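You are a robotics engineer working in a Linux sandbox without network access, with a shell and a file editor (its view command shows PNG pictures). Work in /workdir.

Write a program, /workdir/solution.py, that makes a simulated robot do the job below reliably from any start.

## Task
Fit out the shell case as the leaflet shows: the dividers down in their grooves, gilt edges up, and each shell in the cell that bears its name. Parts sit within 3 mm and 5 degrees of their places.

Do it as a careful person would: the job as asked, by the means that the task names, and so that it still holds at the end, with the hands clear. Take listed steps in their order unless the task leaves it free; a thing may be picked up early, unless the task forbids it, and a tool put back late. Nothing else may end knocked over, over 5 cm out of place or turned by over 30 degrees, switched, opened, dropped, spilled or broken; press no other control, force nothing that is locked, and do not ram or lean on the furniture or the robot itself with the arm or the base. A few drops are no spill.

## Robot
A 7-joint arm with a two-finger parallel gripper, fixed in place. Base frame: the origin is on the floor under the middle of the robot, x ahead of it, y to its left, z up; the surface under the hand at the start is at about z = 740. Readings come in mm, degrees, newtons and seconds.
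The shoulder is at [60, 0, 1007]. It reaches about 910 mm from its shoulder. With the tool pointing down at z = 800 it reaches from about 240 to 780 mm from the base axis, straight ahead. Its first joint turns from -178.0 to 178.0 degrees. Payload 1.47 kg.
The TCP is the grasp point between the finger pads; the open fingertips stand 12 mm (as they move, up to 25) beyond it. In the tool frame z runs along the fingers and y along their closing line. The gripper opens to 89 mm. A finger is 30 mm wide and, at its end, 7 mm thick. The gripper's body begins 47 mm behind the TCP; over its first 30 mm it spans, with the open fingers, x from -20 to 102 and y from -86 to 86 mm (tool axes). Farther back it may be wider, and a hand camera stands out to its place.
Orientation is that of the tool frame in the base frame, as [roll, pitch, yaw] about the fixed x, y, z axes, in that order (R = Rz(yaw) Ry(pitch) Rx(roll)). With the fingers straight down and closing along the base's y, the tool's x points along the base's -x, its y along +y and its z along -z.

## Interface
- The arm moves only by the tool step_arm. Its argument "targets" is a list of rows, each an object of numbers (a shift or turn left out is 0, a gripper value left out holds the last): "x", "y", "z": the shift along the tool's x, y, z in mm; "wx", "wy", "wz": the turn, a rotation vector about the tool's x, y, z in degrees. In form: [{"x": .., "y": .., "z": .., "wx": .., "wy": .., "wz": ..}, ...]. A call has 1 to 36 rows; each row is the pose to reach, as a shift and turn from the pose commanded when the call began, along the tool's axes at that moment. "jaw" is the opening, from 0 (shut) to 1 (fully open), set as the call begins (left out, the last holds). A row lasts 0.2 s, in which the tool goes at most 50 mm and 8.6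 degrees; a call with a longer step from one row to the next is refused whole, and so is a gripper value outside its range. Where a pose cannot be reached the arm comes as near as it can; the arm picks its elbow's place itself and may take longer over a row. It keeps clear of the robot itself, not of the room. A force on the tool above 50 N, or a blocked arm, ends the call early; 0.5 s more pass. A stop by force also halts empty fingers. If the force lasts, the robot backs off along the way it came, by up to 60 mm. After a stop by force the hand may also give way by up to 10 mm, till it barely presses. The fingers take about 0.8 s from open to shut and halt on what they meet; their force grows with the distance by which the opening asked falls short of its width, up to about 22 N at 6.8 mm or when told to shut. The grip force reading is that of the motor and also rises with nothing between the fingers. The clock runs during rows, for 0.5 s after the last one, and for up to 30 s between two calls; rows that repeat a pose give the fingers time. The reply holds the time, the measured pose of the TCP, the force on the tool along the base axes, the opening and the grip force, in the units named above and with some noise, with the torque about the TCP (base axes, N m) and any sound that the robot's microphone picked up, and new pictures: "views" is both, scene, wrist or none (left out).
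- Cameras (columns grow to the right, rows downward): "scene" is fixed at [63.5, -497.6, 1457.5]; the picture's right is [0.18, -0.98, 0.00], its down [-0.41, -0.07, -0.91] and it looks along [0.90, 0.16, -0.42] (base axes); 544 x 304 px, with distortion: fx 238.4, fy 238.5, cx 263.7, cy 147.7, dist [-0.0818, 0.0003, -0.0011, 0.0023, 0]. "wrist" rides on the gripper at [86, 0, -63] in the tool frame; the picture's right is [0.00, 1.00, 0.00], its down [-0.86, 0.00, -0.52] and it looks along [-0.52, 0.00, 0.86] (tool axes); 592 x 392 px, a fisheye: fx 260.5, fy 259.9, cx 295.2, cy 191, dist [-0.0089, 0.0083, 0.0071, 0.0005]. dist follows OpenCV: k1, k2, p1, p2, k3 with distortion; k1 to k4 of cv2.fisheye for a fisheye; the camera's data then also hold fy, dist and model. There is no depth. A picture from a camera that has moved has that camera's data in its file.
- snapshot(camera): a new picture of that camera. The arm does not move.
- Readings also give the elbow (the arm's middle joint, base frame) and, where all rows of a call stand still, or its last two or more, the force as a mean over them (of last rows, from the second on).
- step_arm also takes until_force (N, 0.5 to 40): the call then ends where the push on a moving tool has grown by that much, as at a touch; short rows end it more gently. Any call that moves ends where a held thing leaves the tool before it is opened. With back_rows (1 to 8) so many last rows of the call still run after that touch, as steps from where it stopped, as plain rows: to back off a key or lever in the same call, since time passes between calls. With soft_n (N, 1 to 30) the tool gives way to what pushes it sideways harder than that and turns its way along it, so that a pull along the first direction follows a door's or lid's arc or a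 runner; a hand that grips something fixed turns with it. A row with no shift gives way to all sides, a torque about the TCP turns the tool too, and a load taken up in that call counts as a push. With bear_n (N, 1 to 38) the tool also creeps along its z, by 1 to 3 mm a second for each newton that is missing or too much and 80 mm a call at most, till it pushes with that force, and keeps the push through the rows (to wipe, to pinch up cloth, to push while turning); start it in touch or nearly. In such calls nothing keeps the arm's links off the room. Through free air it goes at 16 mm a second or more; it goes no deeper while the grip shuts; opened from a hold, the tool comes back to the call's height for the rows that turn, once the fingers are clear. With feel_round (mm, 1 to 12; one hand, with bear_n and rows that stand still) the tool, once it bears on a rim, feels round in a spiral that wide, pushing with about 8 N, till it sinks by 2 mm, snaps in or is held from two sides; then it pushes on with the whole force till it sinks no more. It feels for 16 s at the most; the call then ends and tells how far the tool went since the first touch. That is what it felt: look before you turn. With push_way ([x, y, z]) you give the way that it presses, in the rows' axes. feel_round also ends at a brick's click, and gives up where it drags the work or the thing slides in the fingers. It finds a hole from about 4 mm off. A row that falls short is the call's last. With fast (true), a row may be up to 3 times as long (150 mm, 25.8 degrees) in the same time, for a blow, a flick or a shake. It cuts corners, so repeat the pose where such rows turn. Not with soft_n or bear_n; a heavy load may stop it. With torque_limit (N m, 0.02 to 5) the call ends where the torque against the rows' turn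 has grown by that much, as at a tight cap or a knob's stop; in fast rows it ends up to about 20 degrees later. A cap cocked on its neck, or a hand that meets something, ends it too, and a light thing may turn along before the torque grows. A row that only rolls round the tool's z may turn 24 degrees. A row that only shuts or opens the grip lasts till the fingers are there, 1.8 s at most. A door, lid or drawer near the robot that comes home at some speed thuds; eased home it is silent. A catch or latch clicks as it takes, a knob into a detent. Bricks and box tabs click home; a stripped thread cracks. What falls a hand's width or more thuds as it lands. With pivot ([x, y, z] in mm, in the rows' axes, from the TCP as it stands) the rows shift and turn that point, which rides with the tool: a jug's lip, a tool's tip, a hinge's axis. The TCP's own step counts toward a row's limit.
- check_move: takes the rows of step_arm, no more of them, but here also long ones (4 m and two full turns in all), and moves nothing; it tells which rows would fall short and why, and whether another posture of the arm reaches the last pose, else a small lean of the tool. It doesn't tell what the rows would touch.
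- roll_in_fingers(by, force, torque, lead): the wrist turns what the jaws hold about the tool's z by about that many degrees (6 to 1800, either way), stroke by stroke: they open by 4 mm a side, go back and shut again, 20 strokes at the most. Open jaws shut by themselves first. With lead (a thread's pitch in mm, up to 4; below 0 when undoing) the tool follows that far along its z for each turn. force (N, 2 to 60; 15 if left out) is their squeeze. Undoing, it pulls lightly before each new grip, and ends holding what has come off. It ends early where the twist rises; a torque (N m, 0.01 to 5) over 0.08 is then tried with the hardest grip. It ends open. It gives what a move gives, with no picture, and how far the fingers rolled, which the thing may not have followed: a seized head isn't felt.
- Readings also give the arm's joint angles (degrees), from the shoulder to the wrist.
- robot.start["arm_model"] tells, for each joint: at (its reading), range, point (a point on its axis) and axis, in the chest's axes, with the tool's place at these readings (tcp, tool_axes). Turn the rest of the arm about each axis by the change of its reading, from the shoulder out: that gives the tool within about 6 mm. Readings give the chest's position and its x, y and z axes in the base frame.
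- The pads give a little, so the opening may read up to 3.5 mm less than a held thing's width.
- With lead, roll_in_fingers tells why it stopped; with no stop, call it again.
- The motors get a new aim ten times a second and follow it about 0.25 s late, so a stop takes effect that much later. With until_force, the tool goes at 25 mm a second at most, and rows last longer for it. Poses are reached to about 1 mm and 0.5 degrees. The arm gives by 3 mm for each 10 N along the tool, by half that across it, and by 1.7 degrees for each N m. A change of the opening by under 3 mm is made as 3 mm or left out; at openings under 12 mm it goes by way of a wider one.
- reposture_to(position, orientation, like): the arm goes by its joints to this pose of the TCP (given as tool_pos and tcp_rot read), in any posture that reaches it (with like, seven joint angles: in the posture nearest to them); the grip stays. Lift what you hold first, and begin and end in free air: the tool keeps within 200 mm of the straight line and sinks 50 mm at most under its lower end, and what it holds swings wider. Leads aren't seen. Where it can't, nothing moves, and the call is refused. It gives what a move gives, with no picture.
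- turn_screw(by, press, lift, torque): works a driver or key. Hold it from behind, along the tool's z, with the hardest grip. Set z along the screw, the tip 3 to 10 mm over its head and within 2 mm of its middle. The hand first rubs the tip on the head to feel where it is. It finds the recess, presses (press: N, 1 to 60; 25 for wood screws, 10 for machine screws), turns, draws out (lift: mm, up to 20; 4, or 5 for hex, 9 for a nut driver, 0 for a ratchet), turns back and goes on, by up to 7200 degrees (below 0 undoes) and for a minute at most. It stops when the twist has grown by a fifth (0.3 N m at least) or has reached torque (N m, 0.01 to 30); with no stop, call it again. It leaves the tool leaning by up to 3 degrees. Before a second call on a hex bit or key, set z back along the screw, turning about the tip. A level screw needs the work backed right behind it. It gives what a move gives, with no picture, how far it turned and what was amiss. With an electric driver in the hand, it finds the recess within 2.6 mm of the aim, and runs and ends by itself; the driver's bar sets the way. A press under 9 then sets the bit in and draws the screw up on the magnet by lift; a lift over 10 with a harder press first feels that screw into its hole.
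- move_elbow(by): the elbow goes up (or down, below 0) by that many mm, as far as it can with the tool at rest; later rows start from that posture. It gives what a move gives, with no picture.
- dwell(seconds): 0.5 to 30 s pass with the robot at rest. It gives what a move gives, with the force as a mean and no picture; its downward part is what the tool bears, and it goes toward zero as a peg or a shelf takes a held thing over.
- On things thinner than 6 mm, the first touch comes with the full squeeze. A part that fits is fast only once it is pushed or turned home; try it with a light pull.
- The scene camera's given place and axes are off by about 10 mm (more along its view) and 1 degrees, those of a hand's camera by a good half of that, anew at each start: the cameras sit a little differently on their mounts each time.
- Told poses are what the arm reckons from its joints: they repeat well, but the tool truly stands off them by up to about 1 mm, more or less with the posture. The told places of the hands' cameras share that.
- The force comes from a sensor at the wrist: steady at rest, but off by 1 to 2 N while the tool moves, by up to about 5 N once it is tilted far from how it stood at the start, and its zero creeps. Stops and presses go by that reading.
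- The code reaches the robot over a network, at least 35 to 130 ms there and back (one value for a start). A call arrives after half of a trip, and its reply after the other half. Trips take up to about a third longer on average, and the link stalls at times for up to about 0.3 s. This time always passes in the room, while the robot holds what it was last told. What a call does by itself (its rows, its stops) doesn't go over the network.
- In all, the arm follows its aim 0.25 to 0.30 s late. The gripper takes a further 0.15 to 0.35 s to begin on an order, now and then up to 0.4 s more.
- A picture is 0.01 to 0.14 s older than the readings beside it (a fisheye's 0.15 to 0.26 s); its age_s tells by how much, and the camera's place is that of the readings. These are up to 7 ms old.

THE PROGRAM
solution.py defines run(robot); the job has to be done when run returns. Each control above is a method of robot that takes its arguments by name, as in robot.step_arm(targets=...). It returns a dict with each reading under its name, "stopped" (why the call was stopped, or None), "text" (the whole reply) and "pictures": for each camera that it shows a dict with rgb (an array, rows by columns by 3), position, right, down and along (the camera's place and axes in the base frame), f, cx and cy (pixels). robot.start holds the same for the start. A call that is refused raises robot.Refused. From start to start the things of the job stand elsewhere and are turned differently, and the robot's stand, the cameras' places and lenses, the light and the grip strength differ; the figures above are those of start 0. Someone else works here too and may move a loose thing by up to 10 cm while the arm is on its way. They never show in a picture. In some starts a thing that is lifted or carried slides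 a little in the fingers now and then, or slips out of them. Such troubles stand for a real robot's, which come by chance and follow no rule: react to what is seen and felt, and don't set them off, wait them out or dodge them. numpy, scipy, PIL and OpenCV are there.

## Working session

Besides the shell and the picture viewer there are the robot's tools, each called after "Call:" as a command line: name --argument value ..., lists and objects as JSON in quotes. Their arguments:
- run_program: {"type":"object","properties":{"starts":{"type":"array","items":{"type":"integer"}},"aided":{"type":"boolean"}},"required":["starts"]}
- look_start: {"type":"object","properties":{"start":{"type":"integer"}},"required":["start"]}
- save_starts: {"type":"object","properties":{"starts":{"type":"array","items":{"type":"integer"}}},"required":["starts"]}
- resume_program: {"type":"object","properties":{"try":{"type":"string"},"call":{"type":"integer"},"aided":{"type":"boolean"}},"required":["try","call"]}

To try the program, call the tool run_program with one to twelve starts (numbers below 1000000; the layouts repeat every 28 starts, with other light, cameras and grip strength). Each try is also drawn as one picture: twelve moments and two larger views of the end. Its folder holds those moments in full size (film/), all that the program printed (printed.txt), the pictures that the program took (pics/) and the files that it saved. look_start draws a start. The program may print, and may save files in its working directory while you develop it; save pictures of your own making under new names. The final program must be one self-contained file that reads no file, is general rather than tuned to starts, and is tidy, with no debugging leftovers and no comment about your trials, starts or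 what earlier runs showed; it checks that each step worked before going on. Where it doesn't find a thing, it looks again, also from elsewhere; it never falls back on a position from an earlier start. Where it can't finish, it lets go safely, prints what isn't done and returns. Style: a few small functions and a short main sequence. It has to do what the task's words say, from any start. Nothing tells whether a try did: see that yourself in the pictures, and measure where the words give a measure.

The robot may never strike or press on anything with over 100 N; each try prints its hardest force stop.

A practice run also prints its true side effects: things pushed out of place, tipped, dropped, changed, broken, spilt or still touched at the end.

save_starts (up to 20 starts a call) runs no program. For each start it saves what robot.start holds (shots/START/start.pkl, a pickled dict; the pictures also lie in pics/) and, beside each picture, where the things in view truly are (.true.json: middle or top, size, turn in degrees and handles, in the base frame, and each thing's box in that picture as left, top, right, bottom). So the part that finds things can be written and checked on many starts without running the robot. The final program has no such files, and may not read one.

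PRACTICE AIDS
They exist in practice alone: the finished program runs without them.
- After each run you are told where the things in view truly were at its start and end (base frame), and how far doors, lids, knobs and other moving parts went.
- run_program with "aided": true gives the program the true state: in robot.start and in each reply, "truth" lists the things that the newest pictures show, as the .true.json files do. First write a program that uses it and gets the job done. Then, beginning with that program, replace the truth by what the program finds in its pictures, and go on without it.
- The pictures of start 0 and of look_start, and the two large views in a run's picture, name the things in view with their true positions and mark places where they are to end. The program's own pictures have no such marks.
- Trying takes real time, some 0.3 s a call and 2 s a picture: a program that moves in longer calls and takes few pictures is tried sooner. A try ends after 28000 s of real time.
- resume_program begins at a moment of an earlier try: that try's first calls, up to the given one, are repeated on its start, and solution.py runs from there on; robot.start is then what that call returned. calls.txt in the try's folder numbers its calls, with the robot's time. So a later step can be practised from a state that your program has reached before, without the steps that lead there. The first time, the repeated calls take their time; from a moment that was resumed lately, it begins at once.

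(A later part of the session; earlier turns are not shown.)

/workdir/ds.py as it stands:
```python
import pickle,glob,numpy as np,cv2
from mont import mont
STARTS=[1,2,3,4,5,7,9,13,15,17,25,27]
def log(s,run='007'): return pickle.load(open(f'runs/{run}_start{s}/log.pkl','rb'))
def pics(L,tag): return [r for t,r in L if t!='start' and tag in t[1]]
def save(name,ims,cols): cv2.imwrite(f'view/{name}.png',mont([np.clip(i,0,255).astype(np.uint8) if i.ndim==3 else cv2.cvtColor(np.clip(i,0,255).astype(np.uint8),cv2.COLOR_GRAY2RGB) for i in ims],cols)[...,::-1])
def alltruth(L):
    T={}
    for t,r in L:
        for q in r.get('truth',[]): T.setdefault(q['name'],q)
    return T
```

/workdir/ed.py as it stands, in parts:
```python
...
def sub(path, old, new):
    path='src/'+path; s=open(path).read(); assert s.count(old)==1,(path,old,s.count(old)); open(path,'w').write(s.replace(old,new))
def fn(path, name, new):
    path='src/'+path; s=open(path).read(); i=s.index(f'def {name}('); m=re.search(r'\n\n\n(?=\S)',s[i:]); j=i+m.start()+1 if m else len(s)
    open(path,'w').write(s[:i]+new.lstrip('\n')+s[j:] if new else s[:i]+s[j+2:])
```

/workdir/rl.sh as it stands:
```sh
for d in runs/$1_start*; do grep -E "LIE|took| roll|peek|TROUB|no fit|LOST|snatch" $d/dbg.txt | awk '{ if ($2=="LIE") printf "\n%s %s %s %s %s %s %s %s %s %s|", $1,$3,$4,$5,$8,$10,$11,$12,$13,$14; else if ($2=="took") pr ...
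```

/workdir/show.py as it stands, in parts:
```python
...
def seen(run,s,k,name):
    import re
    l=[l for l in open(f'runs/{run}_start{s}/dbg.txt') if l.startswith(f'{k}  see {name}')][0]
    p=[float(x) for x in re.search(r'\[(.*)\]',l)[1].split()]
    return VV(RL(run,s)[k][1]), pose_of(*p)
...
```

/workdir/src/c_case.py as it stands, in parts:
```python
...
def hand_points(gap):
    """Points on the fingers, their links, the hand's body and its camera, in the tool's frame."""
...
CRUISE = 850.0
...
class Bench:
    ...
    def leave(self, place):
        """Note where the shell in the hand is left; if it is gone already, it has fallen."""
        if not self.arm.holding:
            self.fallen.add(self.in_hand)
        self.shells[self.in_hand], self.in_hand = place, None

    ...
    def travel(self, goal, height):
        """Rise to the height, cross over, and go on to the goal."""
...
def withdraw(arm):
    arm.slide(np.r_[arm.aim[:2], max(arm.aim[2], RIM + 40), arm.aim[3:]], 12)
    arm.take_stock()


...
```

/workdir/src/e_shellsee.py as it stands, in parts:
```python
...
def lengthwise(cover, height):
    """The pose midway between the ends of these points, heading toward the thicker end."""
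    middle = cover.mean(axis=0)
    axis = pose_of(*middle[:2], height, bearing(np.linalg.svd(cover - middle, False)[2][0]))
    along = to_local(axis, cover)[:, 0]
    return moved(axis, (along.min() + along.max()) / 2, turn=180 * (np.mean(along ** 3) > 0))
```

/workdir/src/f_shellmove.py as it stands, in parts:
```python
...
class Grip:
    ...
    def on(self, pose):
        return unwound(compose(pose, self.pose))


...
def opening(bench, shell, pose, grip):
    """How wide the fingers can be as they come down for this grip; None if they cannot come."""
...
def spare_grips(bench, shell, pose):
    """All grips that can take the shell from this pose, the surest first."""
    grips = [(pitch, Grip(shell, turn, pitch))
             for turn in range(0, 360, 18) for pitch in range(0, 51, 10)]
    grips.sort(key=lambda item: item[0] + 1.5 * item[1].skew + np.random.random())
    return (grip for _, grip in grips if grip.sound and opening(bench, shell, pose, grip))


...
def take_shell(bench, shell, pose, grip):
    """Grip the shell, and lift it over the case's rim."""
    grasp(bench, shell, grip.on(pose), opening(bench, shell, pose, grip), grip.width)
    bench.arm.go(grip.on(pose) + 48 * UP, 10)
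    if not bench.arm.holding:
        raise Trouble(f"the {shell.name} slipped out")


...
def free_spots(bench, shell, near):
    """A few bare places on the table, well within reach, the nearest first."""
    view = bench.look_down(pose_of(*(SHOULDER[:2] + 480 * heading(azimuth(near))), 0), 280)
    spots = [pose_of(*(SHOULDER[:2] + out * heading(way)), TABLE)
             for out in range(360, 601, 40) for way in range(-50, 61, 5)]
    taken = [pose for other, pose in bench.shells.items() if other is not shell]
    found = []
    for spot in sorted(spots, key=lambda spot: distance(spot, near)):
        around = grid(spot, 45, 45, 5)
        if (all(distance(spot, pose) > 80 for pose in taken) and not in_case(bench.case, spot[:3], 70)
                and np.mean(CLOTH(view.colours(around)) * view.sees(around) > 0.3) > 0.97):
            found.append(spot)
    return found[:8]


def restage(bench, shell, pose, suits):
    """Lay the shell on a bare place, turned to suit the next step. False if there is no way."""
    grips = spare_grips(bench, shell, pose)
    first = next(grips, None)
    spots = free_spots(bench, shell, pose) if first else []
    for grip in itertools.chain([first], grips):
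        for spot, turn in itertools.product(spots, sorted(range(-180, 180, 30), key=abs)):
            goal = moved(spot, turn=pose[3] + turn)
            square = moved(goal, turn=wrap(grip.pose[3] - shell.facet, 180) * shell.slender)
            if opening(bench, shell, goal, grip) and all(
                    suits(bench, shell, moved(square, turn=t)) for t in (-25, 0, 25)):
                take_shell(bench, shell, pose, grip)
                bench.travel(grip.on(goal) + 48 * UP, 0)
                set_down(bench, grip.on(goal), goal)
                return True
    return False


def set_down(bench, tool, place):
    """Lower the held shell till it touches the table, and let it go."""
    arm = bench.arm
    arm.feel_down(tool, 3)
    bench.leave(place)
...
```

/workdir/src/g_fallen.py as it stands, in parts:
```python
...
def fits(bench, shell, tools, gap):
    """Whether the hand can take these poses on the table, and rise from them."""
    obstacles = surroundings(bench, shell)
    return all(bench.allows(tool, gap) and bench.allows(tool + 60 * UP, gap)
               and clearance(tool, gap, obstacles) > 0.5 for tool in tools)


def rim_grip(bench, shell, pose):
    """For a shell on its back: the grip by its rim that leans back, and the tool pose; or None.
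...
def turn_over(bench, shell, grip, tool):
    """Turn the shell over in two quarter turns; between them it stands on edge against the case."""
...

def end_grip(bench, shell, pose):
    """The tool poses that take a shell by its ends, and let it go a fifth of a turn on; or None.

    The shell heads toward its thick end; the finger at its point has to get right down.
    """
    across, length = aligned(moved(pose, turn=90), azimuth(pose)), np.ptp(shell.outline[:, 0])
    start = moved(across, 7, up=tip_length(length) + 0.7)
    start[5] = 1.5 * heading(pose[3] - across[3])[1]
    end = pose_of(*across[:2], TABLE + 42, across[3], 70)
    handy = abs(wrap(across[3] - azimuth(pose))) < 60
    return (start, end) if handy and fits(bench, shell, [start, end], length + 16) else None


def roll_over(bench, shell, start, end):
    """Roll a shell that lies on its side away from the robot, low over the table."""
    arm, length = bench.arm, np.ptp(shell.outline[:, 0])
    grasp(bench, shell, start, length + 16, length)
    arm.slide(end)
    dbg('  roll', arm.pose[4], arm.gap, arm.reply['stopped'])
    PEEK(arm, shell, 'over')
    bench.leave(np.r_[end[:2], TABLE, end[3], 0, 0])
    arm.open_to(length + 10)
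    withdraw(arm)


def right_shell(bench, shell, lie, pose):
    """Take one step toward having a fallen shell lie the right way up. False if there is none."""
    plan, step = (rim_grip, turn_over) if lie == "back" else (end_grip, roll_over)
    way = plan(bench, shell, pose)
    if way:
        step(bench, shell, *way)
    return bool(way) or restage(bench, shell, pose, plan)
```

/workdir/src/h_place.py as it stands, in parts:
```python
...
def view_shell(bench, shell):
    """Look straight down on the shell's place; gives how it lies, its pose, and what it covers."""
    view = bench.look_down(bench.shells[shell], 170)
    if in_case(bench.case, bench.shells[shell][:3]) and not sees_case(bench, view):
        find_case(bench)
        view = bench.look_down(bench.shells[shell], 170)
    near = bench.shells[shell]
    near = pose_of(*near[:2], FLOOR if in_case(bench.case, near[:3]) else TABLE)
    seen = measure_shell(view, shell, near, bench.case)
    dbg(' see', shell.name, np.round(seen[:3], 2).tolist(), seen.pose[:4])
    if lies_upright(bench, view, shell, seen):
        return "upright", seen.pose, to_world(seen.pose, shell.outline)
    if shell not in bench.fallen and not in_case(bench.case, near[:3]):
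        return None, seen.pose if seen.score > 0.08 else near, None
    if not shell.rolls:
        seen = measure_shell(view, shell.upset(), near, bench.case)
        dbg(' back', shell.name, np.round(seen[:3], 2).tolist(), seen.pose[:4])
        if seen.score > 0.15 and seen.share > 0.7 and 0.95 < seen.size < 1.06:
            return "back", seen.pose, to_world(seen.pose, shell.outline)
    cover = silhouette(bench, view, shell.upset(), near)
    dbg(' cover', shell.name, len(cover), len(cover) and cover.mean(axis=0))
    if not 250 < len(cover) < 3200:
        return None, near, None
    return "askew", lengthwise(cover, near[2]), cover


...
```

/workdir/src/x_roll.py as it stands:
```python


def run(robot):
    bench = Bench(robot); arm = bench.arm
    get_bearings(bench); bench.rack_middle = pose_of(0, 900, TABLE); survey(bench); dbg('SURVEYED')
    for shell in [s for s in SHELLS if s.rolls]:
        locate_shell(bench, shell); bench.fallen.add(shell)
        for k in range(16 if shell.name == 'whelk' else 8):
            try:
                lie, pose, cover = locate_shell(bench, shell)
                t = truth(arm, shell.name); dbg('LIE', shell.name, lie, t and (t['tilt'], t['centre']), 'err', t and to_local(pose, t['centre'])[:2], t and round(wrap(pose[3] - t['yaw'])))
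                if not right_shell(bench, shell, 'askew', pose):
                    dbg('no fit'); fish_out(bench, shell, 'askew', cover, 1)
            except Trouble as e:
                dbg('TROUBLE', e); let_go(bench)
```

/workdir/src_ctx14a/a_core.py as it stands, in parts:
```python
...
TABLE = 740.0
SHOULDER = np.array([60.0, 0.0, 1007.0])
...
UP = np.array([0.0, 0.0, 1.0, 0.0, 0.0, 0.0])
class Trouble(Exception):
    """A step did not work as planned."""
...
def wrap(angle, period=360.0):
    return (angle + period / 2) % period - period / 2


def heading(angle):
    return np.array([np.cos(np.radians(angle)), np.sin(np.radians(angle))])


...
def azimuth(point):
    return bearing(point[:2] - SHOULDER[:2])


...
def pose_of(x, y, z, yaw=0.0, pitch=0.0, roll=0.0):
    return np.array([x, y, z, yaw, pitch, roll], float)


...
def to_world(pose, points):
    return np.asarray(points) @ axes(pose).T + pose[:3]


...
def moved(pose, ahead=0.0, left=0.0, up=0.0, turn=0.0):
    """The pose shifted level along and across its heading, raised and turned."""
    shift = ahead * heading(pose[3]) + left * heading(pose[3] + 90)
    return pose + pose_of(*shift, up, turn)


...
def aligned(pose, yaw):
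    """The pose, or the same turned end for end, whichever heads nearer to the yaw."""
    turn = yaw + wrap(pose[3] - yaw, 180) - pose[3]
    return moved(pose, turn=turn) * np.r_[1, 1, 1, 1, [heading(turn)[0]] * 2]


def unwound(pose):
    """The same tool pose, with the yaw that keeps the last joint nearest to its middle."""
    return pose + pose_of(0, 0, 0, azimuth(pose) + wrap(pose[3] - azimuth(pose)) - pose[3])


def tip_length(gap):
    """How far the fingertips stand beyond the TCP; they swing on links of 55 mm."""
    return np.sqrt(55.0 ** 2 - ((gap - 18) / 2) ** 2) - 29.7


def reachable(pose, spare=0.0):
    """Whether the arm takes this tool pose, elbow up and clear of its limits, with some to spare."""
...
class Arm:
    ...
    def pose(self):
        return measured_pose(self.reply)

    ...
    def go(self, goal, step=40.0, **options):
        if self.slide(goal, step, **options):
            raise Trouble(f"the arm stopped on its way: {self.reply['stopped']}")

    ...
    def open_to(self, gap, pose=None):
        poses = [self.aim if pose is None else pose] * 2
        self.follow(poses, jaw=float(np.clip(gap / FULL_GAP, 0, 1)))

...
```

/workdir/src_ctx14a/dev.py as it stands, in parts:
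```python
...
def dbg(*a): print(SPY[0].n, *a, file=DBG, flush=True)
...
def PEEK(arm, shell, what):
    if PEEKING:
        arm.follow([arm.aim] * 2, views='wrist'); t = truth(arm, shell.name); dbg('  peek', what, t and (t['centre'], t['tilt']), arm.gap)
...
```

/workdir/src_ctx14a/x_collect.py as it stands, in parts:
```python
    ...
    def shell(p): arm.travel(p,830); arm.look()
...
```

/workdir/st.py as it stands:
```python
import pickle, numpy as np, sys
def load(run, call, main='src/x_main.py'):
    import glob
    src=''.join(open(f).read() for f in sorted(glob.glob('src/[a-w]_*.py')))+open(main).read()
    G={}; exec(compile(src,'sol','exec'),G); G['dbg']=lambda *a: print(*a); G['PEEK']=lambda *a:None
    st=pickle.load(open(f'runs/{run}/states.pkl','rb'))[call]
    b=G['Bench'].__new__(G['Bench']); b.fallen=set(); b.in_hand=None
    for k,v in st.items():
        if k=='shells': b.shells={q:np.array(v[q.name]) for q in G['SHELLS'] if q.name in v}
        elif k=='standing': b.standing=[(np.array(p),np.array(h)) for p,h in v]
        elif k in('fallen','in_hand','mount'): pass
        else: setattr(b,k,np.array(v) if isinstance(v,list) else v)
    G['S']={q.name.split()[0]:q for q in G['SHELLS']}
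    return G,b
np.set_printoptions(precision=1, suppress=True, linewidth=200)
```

```bash
cd /workdir && sh rl.sh 064
```

```text
74 whelk upright (0, 753.0]) [ 0.4 -0.2] 0 | 79 no fit | 90   snatch whelk tips -5 short 0.4 gap 42 least 6 |
103 whelk upright (0, 753.0]) [ 0.5 -0.2] 0 | 108 no fit | 119   snatch whelk tips -5 short -0.1 gap 42 least |
132 whelk upright (0, 753.0]) [0.1 0.1] 0  | 137 no fit | 148   snatch whelk tips -5 short 0.7 gap 42 least  |
161 whelk upright (0, 753.0]) [ 0.3 -0.4] 0 | 166 no fit | 177   snatch whelk tips -5 short 0.1 gap 42 least  |
190 whelk upright (0, 753.0]) [0.3 0.4] 0  | 195 no fit | 206   snatch whelk tips -5 short -0.2 gap 42 least |
219 whelk upright (0, 753.0]) [ 0.6 -0.1] 0 | 224 no fit | 235   snatch whelk tips -5 short 0.2 gap 42 least  |
248 whelk upright (0, 753.0]) [-0.4 0.2] 0  | 253 no fit | 264   snatch whelk tips -5 short -0.2 gap 42 least |
277 whelk upright (0, 753.0]) [ 0.7 -0.2] 0 | 282 no fit | 293   snatch whelk tips -5 short -0.2 gap 42 least |
306 whelk upright (0, 753.0]) [0.3 0.5] 0  | 311 no fit | 322   snatch whelk tips -5 short -0.1 gap 42 least |
335 whelk upright (0, 753.0]) [0.3 0.3] 0  | 340 no fit | 351   snatch whelk tips -5 short -0.5 gap 42 least |
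364 whelk upright (0, 753.0]) [-0.1 -0.3] 0  | 369 no fit | 380   snatch whelk tips -5 short 0.0 gap 42 least  |
393 whelk upright (0, 753.0]) [-0. 0.7] 0  | 398 no fit | 409   snatch whelk tips -5 short 0.3 gap 42 least  |
422 whelk upright (0, 753.0]) [-0. 0.2] 0  | 427 no fit | 438   snatch whelk tips -5 short -0.3 gap 42 least |
451 whelk upright (0, 753.0]) [0.1 0.3] -1  | 456 no fit | 467   snatch whelk tips -5 short -0.1 gap 42 least |
480 whelk upright (0, 753.0]) [ 0.1 -0.3] 0 | 485 no fit | 496   snatch whelk tips -5 short -0.2 gap 42 least |
509 whelk upright (0, 753.0]) [-0.4 0.3] 0  | 514 no fit | 525   snatch whelk tips -5 short 0.4 gap 42 least  |
543 turret upright (0, 749.0]) [-0.7 0. ] 1 | 546 no fit | 557   snatch turret tips -5 short 0.1 gap 31 least |
570 turret upright (0, 749.0]) [-0.6 -0.5] 0  | 575 no fit | 586   snatch turret tips -5 short 0.4 gap 31 least |
599 turret upright (0, 749.0]) [-0.2 0.1] 0  | 604 no fit | 615   snatch turret tips -5 short -0.1 gap 31 leas |
628 turret upright (0, 749.0]) [-0.9 -0.3] 0  | 633 no fit | 644   snatch turret tips -5 short 0.1 gap 31 least |
657 turret upright (0, 749.0]) [-0.9 0.1] 0  | 662 no fit | 673   snatch turret tips -5 short -0.2 gap 31 leas |
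686 turret upright (0, 749.0]) [ 0.1 -0.5] 0 | 691 no fit | 702   snatch turret tips -5 short 0.0 gap 31 least |
715 turret upright (0, 749.0]) [-0.1 0.4] 0  | 720 no fit | 731   snatch turret tips -5 short 0.1 gap 31 least |
744 turret upright (0, 749.0]) [-0.8 -0.3] 0  | 749 no fit | 760   snatch turret tips -5 short -0.3 gap 31 leas |
778 olive upright (0, 750.0]) [ 0.6 -0.5] 0 | 781 no fit | 792   snatch olive tips -5 short -0.2 gap 34 least |
805 olive upright (0, 750.0]) [0.3 0.5] 0  | 810 no fit | 821   snatch olive tips -5 short -0.1 gap 34 least |
834 olive upright (0, 750.0]) [0.5 0.1] 0  | 839 no fit | 850   snatch olive tips -5 short -0.7 gap 34 least |
863 olive upright (0, 750.0]) [ 0.3 -0.4] 0 | 868 no fit | 879   snatch olive tips -5 short 0.0 gap 34 least  |
892 olive upright (0, 750.0]) [ 0.9 -0. ] 0| 897 no fit | 908   snatch olive tips -5 short 0.0 gap 34 least  |
921 olive upright (0, 750.0]) [-0.1 -0.1] 0  | 926 no fit | 937   snatch olive tips -5 short 0.2 gap 34 least  |
950 olive upright (0, 750.0]) [0.6 0.1] 0  | 955 no fit | 966   snatch olive tips -5 short -0.4 gap 34 least |
979 olive upright (0, 750.0]) [ 0.7 -0.4] 0 | 984 no fit | 994   snatch olive tips -5 short 0.3 gap 34 least  |

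62 whelk upright (0, 753.0]) [0. 0.4] 0  | 67 no fit | 78   snatch whelk tips -5 short 0.4 gap 42 least 6 |
91 whelk upright (0, 753.0]) [0.5 0.8] 1  | 96 no fit | 107   snatch whelk tips -5 short -0.1 gap 42 least |
120 whelk upright (0, 753.0]) [1.2 0. ] 1 | 125 no fit | 136   snatch whelk tips -5 short 0.2 gap 42 least  |
149 whelk upright (0, 753.0]) [ 0.7 -0.1] 1 | 154 no fit | 165   snatch whelk tips -5 short -0.1 gap 42 least |
178 whelk upright (0, 753.0]) [0.6 0.5] 0  | 183 no fit | 194   snatch whelk tips -5 short 0.4 gap 42 least  |
207 whelk upright (0, 753.0]) [0.3 0.1] 1  | 212 no fit | 223   snatch whelk tips -5 short -0.1 gap 42 least |
236 whelk upright (0, 753.0]) [ 0.4 -0.1] 0 | 241 no fit | 252   snatch whelk tips -5 short 0.0 gap 42 least  |
267 whelk upright (0, 753.0]) [0.8 0.3] 1  | 272 no fit | 283   snatch whelk tips -5 short -0.1 gap 42 least |
296 whelk upright (0, 753.0]) [ 0.6 -0.1] 0 | 301 no fit | 312   snatch whelk tips -5 short -0.2 gap 42 least |
325 whelk upright (0, 753.0]) [0.5 0.6] 0  | 330 no fit | 341   snatch whelk tips -5 short 0.0 gap 42 least  |
354 whelk upright (0, 753.0]) [0.3 0.7] 0  | 359 no fit | 370   snatch whelk tips -5 short -0.2 gap 42 least |
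383 whelk upright (0, 753.0]) [ 0.4 -0.1] 1 | 388 no fit | 399   snatch whelk tips -5 short -0.2 gap 42 least |
412 whelk upright (0, 753.0]) [0.1 0.5] 0  | 417 no fit | 428   snatch whelk tips -5 short 0.3 gap 42 least  |
441 whelk upright (0, 753.0]) [0. 0.1] 0  | 446 no fit | 457   snatch whelk tips -5 short 0.2 gap 42 least  |
470 whelk upright (0, 753.0]) [ 0.7 -0.2] 0 | 475 no fit | 486   snatch whelk tips -5 short 0.0 gap 42 least  |
499 whelk upright (0, 753.0]) [0.6 0.3] 0  | 504 no fit | 515   snatch whelk tips -5 short -0.2 gap 42 least |
533 turret upright (0, 749.0]) [ 0. -0.5] 0 | 538 no fit | 549   snatch turret tips -5 short 0.4 gap 31 least |
562 turret upright (0, 749.0]) [0.3 0.2] 0  | 567 no fit | 578   snatch turret tips -5 short 0.3 gap 31 least |
591 turret upright (0, 749.0]) [-0.3 0.1] 0  | 596 no fit | 607   snatch turret tips -5 short -0.3 gap 31 leas |
620 turret upright (0, 749.0]) [0. 0.4] 0  | 625 no fit | 636   snatch turret tips -5 short -0.1 gap 31 leas |
651 turret upright (0, 749.0]) [0.4 0.2] 1  | 656 no fit | 667   snatch turret tips -5 short 0.5 gap 31 least |
680 turret upright (0, 749.0]) [0.4 0.5] 0  | 685 no fit | 696   snatch turret tips -5 short -0.4 gap 31 leas |
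709 turret upright (0, 749.0]) [-0.1 -0.2] 0  | 714 no fit | 725   snatch turret tips -5 short 0.2 gap 31 least |
740 turret upright (0, 749.0]) [0.1 0.1] -1  | 745 no fit | 756   snatch turret tips -5 short 0.7 gap 31 least |
774 olive upright (0, 750.0]) [0.2 0.2] 0  | 779 no fit | 790   snatch olive tips -5 short -0.3 gap 34 least |
803 olive upright (0, 750.0]) [ 0.1 -0.2] 0 | 808 no fit | 819   snatch olive tips -5 short 0.6 gap 34 least  |
832 olive upright (0, 750.0]) [ 0.8 -0.2] 0 | 837 no fit | 848   snatch olive tips -5 short -0.4 gap 34 least |
861 olive upright (0, 750.0]) [-0. 0.3] 0  | 866 no fit | 877   snatch olive tips -5 short -0.3 gap 34 least |
890 olive upright (0, 750.0]) [-0.2 0.1] 0  | 895 no fit | 906   snatch olive tips -5 short 0.5 gap 34 least  |
919 olive upright (0, 750.0]) [-0.1 0. ] 0 | 924 no fit | 935   snatch olive tips -5 short 0.4 gap 34 least  |
948 olive upright (0, 750.0]) [ 0.2 -0.1] 0 | 953 no fit | 964   snatch olive tips -5 short -0.6 gap 34 least |
977 olive upright (0, 750.0]) [-0. 0.2] 0  | 982 no fit | 993   snatch olive tips -5 short -0.2 gap 34 least |
```

```bash
cd /workdir && cat > t1.py <<'EOF'
from lib import *
for pitch in (55,58,62,66,70):
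  print('pitch',pitch)
  for turn in (0,30,60,90,120):
    print('  turn',turn,''.join('%4d'%out if all(reachable(pose_of(60+out,0,TABLE+z,turn,pitch)) for z in (42,102)) else '   .' for out in range(320,860,30)))
  for z in (24,30,36,42): print('   z',z, round(to_world(pose_of(0,0,z,0,pitch),hand_points(60))[:,2].min(),1), end='')
  print()
EOF
python t1.py
```

```text
pitch 55
  turn 0    .   .   .   .   .   .   .   .   .   .   .   .   .   .   .   .   .   .
  turn 30    .   .   .   .   . 470 500 530 560 590 620 650 680 710 740 770 800 830
  turn 60  320 350 380 410 440 470 500 530 560 590 620 650 680 710 740 770   .   .
  turn 90  320 350 380 410 440 470 500 530 560 590 620 650   .   .   .   .   .   .
  turn 120    . 350 380 410 440 470 500 530 560   .   .   .   .   .   .   .   .   .
   z 24 -0.4   z 30 5.6   z 36 11.6   z 42 17.6
pitch 58
  turn 0    .   .   .   .   .   .   .   .   .   .   .   .   .   .   .   .   .   .
  turn 30    .   .   .   .   .   . 500 530 560 590 620 650 680 710 740 770 800 830
  turn 60    .   . 380 410 440 470 500 530 560 590 620 650 680 710 740 770   .   .
  turn 90  320 350 380 410 440 470 500 530 560 590 620 650   .   .   .   .   .   .
  turn 120    . 350 380 410 440 470 500 530 560   .   .   .   .   .   .   .   .   .
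   z 24 0.1   z 30 6.1   z 36 12.1   z 42 18.1
pitch 62
  turn 0    .   .   .   .   .   .   .   .   .   .   .   .   .   .   .   .   .   .
  turn 30    .   .   .   .   .   .   . 530 560 590 620 650 680 710 740 770 800 830
  turn 60    .   .   . 410 440 470 500 530 560 590 620 650 680 710 740 770   .   .
  turn 90    . 350 380 410 440 470 500 530 560 590 620 650   .   .   .   .   .   .
  turn 120    . 350 380 410 440 470 500 530   .   .   .   .   .   .   .   .   .   .
   z 24 0.6   z 30 6.6   z 36 12.6   z 42 18.6
pitch 66
  turn 0    .   .   .   .   .   .   .   .   .   .   .   .   .   .   .   .   .   .
  turn 30    .   .   .   .   .   .   .   .   . 590 620 650 680 710 740 770 800 830
  turn 60    .   .   .   . 440 470 500 530 560 590 620 650 680 710 740 770   .   .
  turn 90    . 350 380 410 440 470 500 530 560 590 620 650   .   .   .   .   .   .
  turn 120    .   . 380 410 440 470 500 530   .   .   .   .   .   .   .   .   .   .
   z 24 -8.9   z 30 -2.9   z 36 3.1   z 42 9.1
pitch 70
  turn 0    .   .   .   .   .   .   .   .   .   .   .   .   .   .   .   .   .   .
  turn 30    .   .   .   .   .   .   .   .   .   . 620 650 680 710 740 770 800 830
  turn 60    .   .   .   .   . 470 500 530 560 590 620 650 680 710 740 770   .   .
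  turn 90    .   . 380 410 440 470 500 530 560 590 620 650   .   .   .   .   .   .
  turn 120    .   . 380 410 440 470 500 530   .   .   .   .   .   .   .   .   .   .
   z 24 -18.3   z 30 -12.3   z 36 -6.3   z 42 -0.3
```

```bash
cd /workdir && python - <<'EOF'
from ed import *
fn('g_fallen.py','end_grip','''
def end_grip(bench, shell, pose):
    """The tool poses that take a shell by its ends, and let it go a fifth of a turn on; or None.

    The shell heads toward its thick end; the finger at its point has to get right down.
    """
    across, length = aligned(moved(pose, turn=90), azimuth(pose) + 90), np.ptp(shell.outline[:, 0])
    start = unwound(moved(across, 7, up=tip_length(length) + 0.7))
    start[5] = 1.5 * heading(pose[3] - across[3])[1]
    end = pose_of(*across[:2], TABLE + 40, start[3], 67)
    return (start, end) if fits(bench, shell, np.linspace(start, end, 4), length + 16) else None
''')
sub('g_fallen.py','Roll a shell that lies on its side away from the robot, low over the table.','Roll a shell that lies on its side, low over the table, and always to the left.')
EOF
cat > t1.py <<'EOF'
from st import *
G,b=load('064_start0',74); globals().update(G)
sh=S['whelk']
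for out in (400,460,520,580,640):
  for way in (-30,-10):
    print(out,way,[y for y in range(0,180,10) if end_grip(b,sh,pose_of(*(SHOULDER[:2]+out*heading(way)),TABLE,way+y-90))])
EOF
python t1.py; ./build.sh src/x_roll.py
```

```text
400 -30 [70, 80, 90, 100, 110, 120, 130]
400 -10 []
460 -30 [60, 70, 80]
460 -10 [120, 130]
520 -30 [120]
520 -10 []
580 -30 [30, 40, 50, 60, 70, 80, 90, 100, 110]
580 -10 [50, 60, 70, 80, 90]
640 -30 [30, 40, 50, 60, 70, 80, 90]
640 -10 [60, 70]
```

```bash
cd /workdir && python - <<'EOF'
from ed import *
sub('f_shellmove.py','return found[:8]','return found[:6] + found[6::7]')
fn('f_shellmove.py','restage','''
def restage(bench, shell, pose, suits):
    """Lay the shell on a bare place, turned to suit the next step. False if no grip can take it."""
    grips = spare_grips(bench, shell, pose)
    first = next(grips, None)
    if first is None:
        return False
    places = [moved(spot, turn=pose[3] + turn) for spot in free_spots(bench, shell, pose)
              for turn in sorted(range(-180, 180, 30), key=abs)]
    for grip in itertools.chain([first], grips):
        for place in list(places):
            goal = moved(place, turn=-wrap(grip.pose[3] - shell.facet, 180) * shell.slender)
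            if not opening(bench, shell, goal, grip):
                continue
            if all(suits(bench, shell, moved(place, turn=turn)) for turn in (-25, 0, 25)):
                take_shell(bench, shell, pose, grip)
                bench.travel(grip.on(goal) + 48 * UP, 0)
                set_down(bench, grip.on(goal), place)
                return True
            places = [other for other in places if other is not place]
    raise Trouble(f"there is no room on the table for the {shell.name}")
''')
sub('f_shellmove.py','for place in list(places):','for place in places:')
EOF
sed -i "s/k in range(16 if shell.name == 'whelk' else 8)/k in range(14 if shell.name == 'whelk' else 9)/" src/x_roll.py; ./build.sh src/x_roll.py
```

```text
(no output)
```

Call:
run_program --starts '[0,1]' --aided true

```text
start 0: the program ran to its end; ended at 1075 s after 666 calls; force stops 0; side effects: none; picture: runs/065_start0/film.png
truly, at the start (base frame, mm): shell case middle [447.0, 204.0, 757.0], turned 93.0 degrees; long divider middle [521.0, 558.0, 760.0], turned -1.0 degrees; long divider middle [520.0, 510.0, 760.0], turned -1.0 degrees; short divider middle [520.0, 462.0, 760.0], turned -1.0 degrees; short divider middle [519.0, 414.0, 760.0], turned -1.0 degrees; small scallop shell middle [843.0, -110.0, 747.0], turned -37.0 degrees; small whelk shell middle [611.0, -14.0, 753.0], turned 163.0 degrees; small cockle shell middle [741.0, 58.0, 750.0], turned 2.0 degrees; small cowrie shell middle [509.0, -132.0, 750.0], turned -141.0 degrees; small red starfish middle [691.0, 239.0, 747.0], turned -73.0 degrees; small moon snail shell middle [670.0, -237.0, 750.0], turned 87.0 degrees; small turret shell middle [395.0, -1.0, 749.0], turned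 177.0 degrees; small urchin shell middle [503.0, -210.0, 751.0], turned -119.0 degrees; small olive shell middle [399.0, -79.0, 750.0], turned 17.0 degrees; divider block middle [520.0, 486.0, 747.0], turned -1.0 degrees
truly, at the end (base frame, mm): shell case middle [447.0, 204.0, 757.0], turned 93.0 degrees; long divider middle [521.0, 558.0, 760.0], turned -1.0 degrees; long divider middle [520.0, 510.0, 760.0], turned -1.0 degrees; short divider middle [520.0, 462.0, 760.0], turned -1.0 degrees; short divider middle [519.0, 414.0, 760.0], turned -1.0 degrees; small scallop shell middle [843.0, -110.0, 747.0], turned -37.0 degrees; small whelk shell middle [651.0, 25.0, 750.0], turned 127.0 degrees; small cockle shell middle [741.0, 58.0, 750.0], turned 2.0 degrees; small cowrie shell middle [509.0, -132.0, 750.0], turned -141.0 degrees; small red starfish middle [691.0, 239.0, 747.0], turned -73.0 degrees; small moon snail shell middle [670.0, -237.0, 750.0], turned 87.0 degrees; small turret shell middle [420.0, -249.0, 746.0], turned 148.0 degrees; small urchin shell middle [503.0, -210.0, 751.0], turned -119.0 degrees; small olive shell middle [359.0, -320.0, 751.0], turned -58.0 degrees

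start 1: the program ran to its end; ended at 1236 s after 750 calls; force stops 0; side effects: none; picture: runs/065_start1/film.png
truly, at the start (base frame, mm): shell case middle [568.0, 157.0, 757.0], turned 173.0 degrees; long divider middle [578.0, 493.0, 760.0], turned 4.0 degrees; long divider middle [582.0, 445.0, 760.0], turned 4.0 degrees; short divider middle [586.0, 397.0, 760.0], turned 4.0 degrees; short divider middle [589.0, 349.0, 760.0], turned 4.0 degrees; small scallop shell middle [540.0, -251.0, 747.0], turned -96.0 degrees; small whelk shell middle [715.0, -43.0, 753.0], turned 41.0 degrees; small cockle shell middle [380.0, -157.0, 750.0], turned -125.0 degrees; small cowrie shell middle [316.0, -18.0, 750.0], turned 74.0 degrees; small red starfish middle [756.0, 55.0, 747.0], turned 7.0 degrees; small moon snail shell middle [637.0, -19.0, 750.0], turned 155.0 degrees; small turret shell middle [642.0, -120.0, 749.0], turned 61.0 degrees; small urchin shell middle [319.0, 72.0, 751.0], turned 147.0 degrees; small olive shell middle [444.0, -80.0, 750.0], turned -148.0 degrees
truly, at the end (base frame, mm): shell case middle [568.0, 157.0, 757.0], turned 173.0 degrees; long divider middle [578.0, 493.0, 760.0], turned 4.0 degrees; long divider middle [582.0, 445.0, 760.0], turned 4.0 degrees; short divider middle [586.0, 397.0, 760.0], turned 4.0 degrees; short divider middle [589.0, 349.0, 760.0], turned 4.0 degrees; small scallop shell middle [540.0, -250.0, 747.0], turned -96.0 degrees; small whelk shell middle [513.0, -150.0, 750.0], turned -44.0 degrees; small cockle shell middle [380.0, -157.0, 750.0], turned -125.0 degrees; small cowrie shell middle [316.0, -18.0, 750.0], turned 74.0 degrees; small red starfish middle [756.0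, 55.0, 747.0], turned 7.0 degrees; small moon snail shell middle [637.0, -19.0, 750.0], turned 155.0 degrees; small turret shell middle [516.0, -286.0, 746.0], turned 123.0 degrees; small urchin shell middle [319.0, 72.0, 751.0], turned 147.0 degrees; small olive shell middle [481.0, -310.0, 750.0], turned -65.0 degrees; teal mug middle [894.0, -386.0, 786.0], turned -110.0 degrees
```

```bash
cd /workdir && sh rl.sh 065
```

```text
74 whelk upright (0, 753.0]) [ 0.4 -0.3] 0 | took w58.5 g57.5 gr0.2 | roll 66 57.5 |
103 whelk askew (90, 750.0]) [-1.8 -0.5] 3  | 110 TROUBLE the fingers did not get the whelk | 111 LOST 180.5 let_go>withdraw [639.8  32.4 786.4  |
116 whelk askew (90, 750.0]) [-2.5 -1.3] 2  | 123 TROUBLE the fingers did not get the whelk | 124 LOST 205.9 let_go>withdraw [639.8  32.7 787.1  |
129 whelk askew (90, 750.0]) [-2. -1.2] 2  | 136 TROUBLE the fingers did not get the whelk | 137 LOST 230.9 let_go>withdraw [640.3  33.  790.6  |
142 whelk askew (90, 750.0]) [-1.7 -0.6] 2  | 149 TROUBLE the fingers did not get the whelk | 150 LOST 252.3 let_go>withdraw [642.1  34.  790.6  |
155 whelk askew (90, 750.0]) [-1.8 -0.8] 2  | 162 TROUBLE the fingers did not get the whelk | 163 LOST 276.5 let_go>withdraw [643.1  33.4 788.4  |
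168 whelk askew (90, 750.0]) [-1.8 -1.3] 3  | 175 LOST 296.2 grasp>close_on>open_to [646.5  33.6 | 175 TROUBLE the fingers did not get the whelk |
181 whelk askew (90, 750.0]) [-1.6 -0.9] 2  | 188 TROUBLE the fingers did not get the whelk | 189 LOST 319.8 let_go>withdraw [647.4  32.2 791.3  |
194 whelk askew (90, 750.0]) [-1.6 -1.5] 2  | 201 TROUBLE the fingers did not get the whelk | 202 LOST 343.7 let_go>withdraw [647.9  31.3 790.6  |
207 whelk askew (90, 750.0]) [-1.5 -1.1] 2  | 214 TROUBLE the fingers did not get the whelk | 215 LOST 367.0 let_go>withdraw [648.3  31.8 785.2  |
220 whelk askew (90, 750.0]) [-1.5 -1.5] 2  | 227 TROUBLE the fingers did not get the whelk | 228 LOST 390.8 let_go>withdraw [649.7  30.9 790.6  |
233 whelk askew (90, 750.0]) [-1.5 -1.2] 1  | 240 TROUBLE the fingers did not get the whelk | 241 LOST 414.6 let_go>withdraw [649.6  31.3 790.9  |
246 whelk askew (90, 750.0]) [-2.2 -1.7] 2  | 253 TROUBLE the fingers did not get the whelk | 254 LOST 438.1 let_go>withdraw [650.9  31.  791.2  |
259 whelk askew (90, 750.0]) [-2.2 -1.5] 2  | 266 LOST 458.1 grasp>close_on>open_to [653.4  31.  | 266 TROUBLE the fingers did not get the whelk | 267 LOST 459.1 let_go>withdraw [653.4  31.1 793.3  |
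277 turret upright (0, 749.0]) [-0.7 0.3] 1  | took w17.4 g16.8 gr0.3 |
298 turret upright (0, 749.0]) [-0.3 -0.3] 0  | took w63.0 g62.4 gr0.3 | roll 67 60.1 |
319 turret askew (90, 746.0]) [-1.3 -1.3] -177  | took w63.0 g63.1 gr0.1 | roll 67 63.1 |
342 turret upright (0, 749.0]) [-0. -0.3] 0  | took w63.0 g62.4 gr0.2 | 350 LOST 587.8 right_shell>roll_over [ 505.  -301. | roll 66 53.6 |
371 turret askew (90, 746.0]) [-1.5 0.6] 177  | took w63.0 g63.6 gr0.4 | roll 67 63.6 |
392 turret upright (0, 749.0]) [-0.7 -0.2] 0  | took w17.4 g16.4 gr-0.0 |
415 turret upright (0, 749.0]) [-0.6 0.6] 0  | took w63.0 g62.4 gr0.3 | roll 66 59.6 |
438 turret askew (71, 747.0]) [-1.6 -1.5] -176  | took w63.0 g64.0 gr0.3 | roll 66 64.0 |
461 turret askew (71, 747.0]) [-2. 0.7] 176  | took w17.4 g20.4 gr-0.1 |
491 olive upright (0, 750.0]) [ 0.5 -0.4] 0 | took w21.8 g20.0 gr0.0 |
512 olive upright (0, 750.0]) [0.9 0. ] 0 | took w51.6 g50.8 gr0.3 | roll 66 50.8 |
529 olive askew (135, 750.0]) [ 0.9 -0.7] 1 | took w51.6 g50.8 gr0.2 | roll 67 50.8 |
546 olive askew (135, 750.0]) [ 0.6 -0. ] -1| took w51.6 g50.8 gr0.1 | roll 67 50.8 |
564 olive upright (0, 750.0]) [0.4 0.3] -1  | took w51.6 g50.8 gr0.1 | roll 66 50.8 |
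587 olive askew (90, 750.0]) [ 0.5 -0.9] 0 | took w51.6 g50.8 gr0.1 | roll 67 50.8 |
610 olive askew (135, 750.0]) [ 0.9 -0.7] 1 | took w51.6 g50.8 gr0.2 | roll 67 50.8 |
633 olive askew (178, 749.0]) [ 0.4 -0.2] 0 | took w51.6 g50.8 gr0.3 | roll 67 50.8 |
656 olive upright (0, 750.0]) [0.9 0.4] 0  | took w51.6 g50.8 gr0.1 | roll 66 50.8 |

62 whelk upright (0, 753.0]) [-0.1 -0. ] 0 | took w29.8 g27.7 gr0.1 |
86 whelk upright (0, 753.0]) [-0.2 0.3] 0  | took w58.5 g57.7 gr0.3 | roll 67 57.7 |
109 whelk upright (0, 753.0]) [ 0.4 -0.5] 0 | took w58.5 g57.7 gr0.1 | roll 66 57.7 |
132 whelk upright (0, 753.0]) [0.1 0.2] 0  | took w58.5 g57.7 gr0.1 | roll 67 57.7 |
155 whelk upright (0, 753.0]) [ 0.4 -0.6] 1 | took w58.5 g57.7 gr0.3 | roll 66 57.7 |
172 whelk askew (90, 750.0]) [-1.4 1.8] -2  | took w29.8 g26.9 gr0.3 |
195 whelk askew (90, 750.0]) [-1.4 1.4] -3  | took w58.5 g54.9 gr0.2 | 203 LOST 346.5 right_shell>roll_over [538.9 -40.8  | roll 59 50.1 |
218 whelk askew (90, 750.0]) [-1.2 1.3] -4  | took w58.5 g55.2 gr0.3 | roll 67 55.2 |
247 whelk askew (90, 750.0]) [-0.8 1.4] -2  | took w58.5 g55.7 gr0.2 | roll 66 55.2 |
270 whelk askew (90, 750.0]) [-1.1 1.5] -2  | took w29.8 g26.3 gr-0.1 |
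296 whelk askew (90, 750.0]) [-1.1 0.9] -4  | took w58.5 g55.2 gr0.1 | roll 67 55.2 |
319 whelk askew (90, 750.0]) [-1.6 -1.5] 3  | took w29.8 g26.9 gr0.3 |
342 whelk askew (90, 750.0]) [-1.7 -1.2] 3  | 349 LOST 580.0 grasp>close_on>open_to [ 515.  -156 | took w58.5 g50.4 gr-0.0 | 350 LOST 581.5 right_shell>roll_over [ 511.2 -160. | roll 26 45.6 |
359 whelk askew (90, 750.0]) [-1.3 -0.7] 4  | 366 LOST 607.6 grasp>close_on>open_to [ 514.7 -151 | took w58.5 g53.2 gr0.1 | 367 LOST 609.4 right_shell>roll_over [ 511.9 -155. | roll 46 48.7 |
381 turret upright (0, 749.0]) [-0.2 -0.4] 0  | took w17.4 g16.5 gr0.2 |
404 turret upright (0, 749.0]) [-0.3 -0.1] -1  | took w63.0 g62.4 gr0.4 | roll 66 59.6 |
421 turret askew (134, 746.0]) [-0.9 -0.9] -177  | took w63.0 g62.4 gr0.5 | roll 67 62.4 |
442 turret upright (171, 746.0]) [0.4 0.2] 0  | 449 TROUBLE the fingers did not get the turret | 450 LOST 750.4 let_go>withdraw [ 622.  -169.5  787 |
455 turret upright (171, 746.0]) [-0.5 -0.3] 0  | 462 LOST 771.2 grasp>close_on>open_to [ 620.9 -165 | took w63.0 g50.7 gr0.5 | 463 LOST 773.2 right_shell>roll_over [ 616.5 -166. | roll 24 50.4 |
474 turret askew (71, 747.0]) [-1.6 -0.9] -177  | took w17.4 g20.4 gr0.2 |
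497 turret askew (71, 747.0]) [-1.5 -1.2] -177  | took w63.0 g64.1 gr0.4 | roll 66 64.1 |
514 turret askew (134, 746.0]) [-1.7 0.8] 177  | took w63.0 g62.4 gr0.4 | roll 66 62.4 |
537 turret askew (134, 746.0]) [-1.5 1.2] 177  | 547 TROUBLE the fingers came down on something by  |
558 olive upright (0, 750.0]) [0.1 0.4] 0  | took w51.6 g50.7 gr0.1 | roll 66 50.7 |
579 olive askew (56, 751.0]) [0.6 0.7] -1  | took w21.8 g21.6 gr0.2 |
605 olive askew (56, 751.0]) [0.7 0.9] -1  | took w51.6 g50.7 gr0.3 | roll 66 50.7 |
637 olive askew (90, 750.0]) [ 0.1 -0.2] 2 | took w51.6 g50.7 gr0.0 | roll 67 50.7 |
660 olive askew (135, 750.0]) [-0.3 -0.2] 1  | took w51.6 g50.7 gr0.4 | roll 66 50.7 |
677 olive askew (135, 750.0]) [0.8 0.6] -1  | took w51.6 g50.7 gr0.2 | roll 66 50.7 |
700 olive upright (0, 750.0]) [ 0.5 -0.4] 0 | took w51.6 g50.7 gr0.2 | roll 66 50.7 |
717 olive askew (90, 750.0]) [ 1.2 -0.5] 1 | took w51.6 g50.7 gr0.4 | roll 67 50.7 |
740 olive askew (90, 750.0]) [ 0.6 -0.4] 1 | took w51.6 g50.7 gr0.3 | roll 66 50.7 |
```

```bash
cd /workdir && cp src/g_fallen.py g_endgrip.bak && python - <<'EOF'
from ed import *
fn('g_fallen.py','end_grip','')
fn('g_fallen.py','roll_over','''
def roll_over(bench, shell, pose, grip):
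    """Take a shell that lies on its side, and let it roll off a finger low over a bare place."""
    arm, gap, roll = bench.arm, grip.width + 14, np.random.uniform(40, 58) * np.random.choice((-1, 1))
    goals = (pose_of(*spot[:2], TABLE + np.random.uniform(40, 50), azimuth(spot) + turn, 0, roll)
             for spot in free_spots(bench, shell, pose) for turn in (0, 30, -30, 60, -60))
    goal = next((goal for goal in goals if fits(bench, shell, [goal], gap)), None)
    if goal is None:
        raise Trouble(f"there is no room to roll the {shell.name} over")
    take_shell(bench, shell, pose, grip)
    bench.travel(goal, CRUISE)
    dbg('  roll', roll, round(goal[2] - TABLE))
    PEEK(arm, shell, 'over')
    bench.leave(pose_of(*moved(goal, left=20 * np.sign(roll))[:2], TABLE))
    arm.open_to(gap)
    arm.go(goal * [1, 1, 1, 1, 0, 0])
    withdraw(arm)
''')
fn('g_fallen.py','right_shell','''
def right_shell(bench, shell, lie, pose):
    """Take one step toward having a fallen shell lie the right way up. False if no grip takes it."""
    if lie == "back" and (way := rim_grip(bench, shell, pose)):
        turn_over(bench, shell, *way)
    elif lie == "back":
        return restage(bench, shell, pose, rim_grip)
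    elif way := next(spare_grips(bench, shell, pose), None):
        roll_over(bench, shell, pose, way)
    return way is not None
''')
sub('h_place.py','''    return "askew", lengthwise(cover, near[2]), cover''','''    return "askew", aligned(lengthwise(cover, near[2]), seen.pose[3]), cover''')
EOF
sed -i "s/k in range(14 if shell.name == 'whelk' else 9)/k in range(12)/; s/^def run(robot):/def run(robot):\n    global PEEKING; PEEKING = True/" src/x_roll.py; ./build.sh src/x_roll.py
```

```text
(no output)
```

Call:
run_program --starts '[0,1]' --aided true

```text
start 0: the program ran to its end; ended at 1640 s after 1174 calls; force stops 0; side effects: none; picture: runs/066_start0/film.png
truly, at the start (base frame, mm): shell case middle [447.0, 204.0, 757.0], turned 93.0 degrees; long divider middle [521.0, 558.0, 760.0], turned -1.0 degrees; long divider middle [520.0, 510.0, 760.0], turned -1.0 degrees; short divider middle [520.0, 462.0, 760.0], turned -1.0 degrees; short divider middle [519.0, 414.0, 760.0], turned -1.0 degrees; small scallop shell middle [843.0, -110.0, 747.0], turned -37.0 degrees; small whelk shell middle [611.0, -14.0, 753.0], turned 163.0 degrees; small cockle shell middle [741.0, 58.0, 750.0], turned 2.0 degrees; small cowrie shell middle [509.0, -132.0, 750.0], turned -141.0 degrees; small red starfish middle [691.0, 239.0, 747.0], turned -73.0 degrees; small moon snail shell middle [670.0, -237.0, 750.0], turned 87.0 degrees; small turret shell middle [395.0, -1.0, 749.0], turned 177.0 degrees; small urchin shell middle [503.0, -210.0, 751.0], turned -119.0 degrees; small olive shell middle [399.0, -79.0, 750.0], turned 17.0 degrees; divider block middle [520.0, 486.0, 747.0], turned -1.0 degrees
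truly, at the end (base frame, mm): shell case middle [445.0, 214.0, 757.0], turned 94.0 degrees; long divider middle [521.0, 558.0, 760.0], turned -1.0 degrees; long divider middle [520.0, 510.0, 760.0], turned -1.0 degrees; short divider middle [520.0, 462.0, 760.0], turned -1.0 degrees; short divider middle [519.0, 414.0, 760.0], turned -1.0 degrees; small scallop shell middle [843.0, -110.0, 747.0], turned -37.0 degrees; small whelk shell middle [566.0, 60.0, 755.0], turned 103.0 degrees; small cockle shell middle [741.0, 58.0, 750.0], turned 2.0 degrees; small cowrie shell middle [509.0, -132.0, 750.0], turned -141.0 degrees; small turret shell middle [596.0, -68.0, 746.0], turned -174.0 degrees; small urchin shell middle [498.0, -193.0, 751.0], turned -119.0 degrees; small olive shell middle [418.0, -318.0, 750.0], turned 155.0 degrees

start 1: the program ran to its end; ended at 1680 s after 1177 calls; force stops 0; side effects: none; picture: runs/066_start1/film.png
truly, at the start (base frame, mm): shell case middle [568.0, 157.0, 757.0], turned 173.0 degrees; long divider middle [578.0, 493.0, 760.0], turned 4.0 degrees; long divider middle [582.0, 445.0, 760.0], turned 4.0 degrees; short divider middle [586.0, 397.0, 760.0], turned 4.0 degrees; short divider middle [589.0, 349.0, 760.0], turned 4.0 degrees; small scallop shell middle [540.0, -251.0, 747.0], turned -96.0 degrees; small whelk shell middle [715.0, -43.0, 753.0], turned 41.0 degrees; small cockle shell middle [380.0, -157.0, 750.0], turned -125.0 degrees; small cowrie shell middle [316.0, -18.0, 750.0], turned 74.0 degrees; small red starfish middle [756.0, 55.0, 747.0], turned 7.0 degrees; small moon snail shell middle [637.0, -19.0, 750.0], turned 155.0 degrees; small turret shell middle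 [642.0, -120.0, 749.0], turned 61.0 degrees; small urchin shell middle [319.0, 72.0, 751.0], turned 147.0 degrees; small olive shell middle [444.0, -80.0, 750.0], turned -148.0 degrees
truly, at the end (base frame, mm): shell case middle [568.0, 158.0, 757.0], turned 173.0 degrees; long divider middle [578.0, 493.0, 760.0], turned 4.0 degrees; long divider middle [582.0, 445.0, 760.0], turned 4.0 degrees; short divider middle [586.0, 397.0, 760.0], turned 4.0 degrees; short divider middle [589.0, 349.0, 760.0], turned 4.0 degrees; small scallop shell middle [540.0, -251.0, 747.0], turned -96.0 degrees; small whelk shell middle [526.0, 24.0, 750.0], turned -51.0 degrees; small cockle shell middle [380.0, -157.0, 750.0], turned -125.0 degrees; small cowrie shell middle [316.0, -18.0, 750.0], turned 74.0 degrees; small red starfish middle [756.0, 55.0, 747.0], turned 7.0 degrees; small moon snail shell middle [638.0, 4.0, 750.0], turned 152.0 degrees; small turret shell middle [508.0, -174.0, 749.0], turned 146.0 degrees; small urchin shell middle [319.0, 72.0, 751.0], turned 147.0 degrees; small olive shell middle [657.0, -71.0, 750.0], turned 164.0 degrees; shell case leaflet middle [906.0, 158.0, 873.0], turned -87.0 degrees; teal mug middle [894.0, -386.0, 786.0], turned -110.0 degrees
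```

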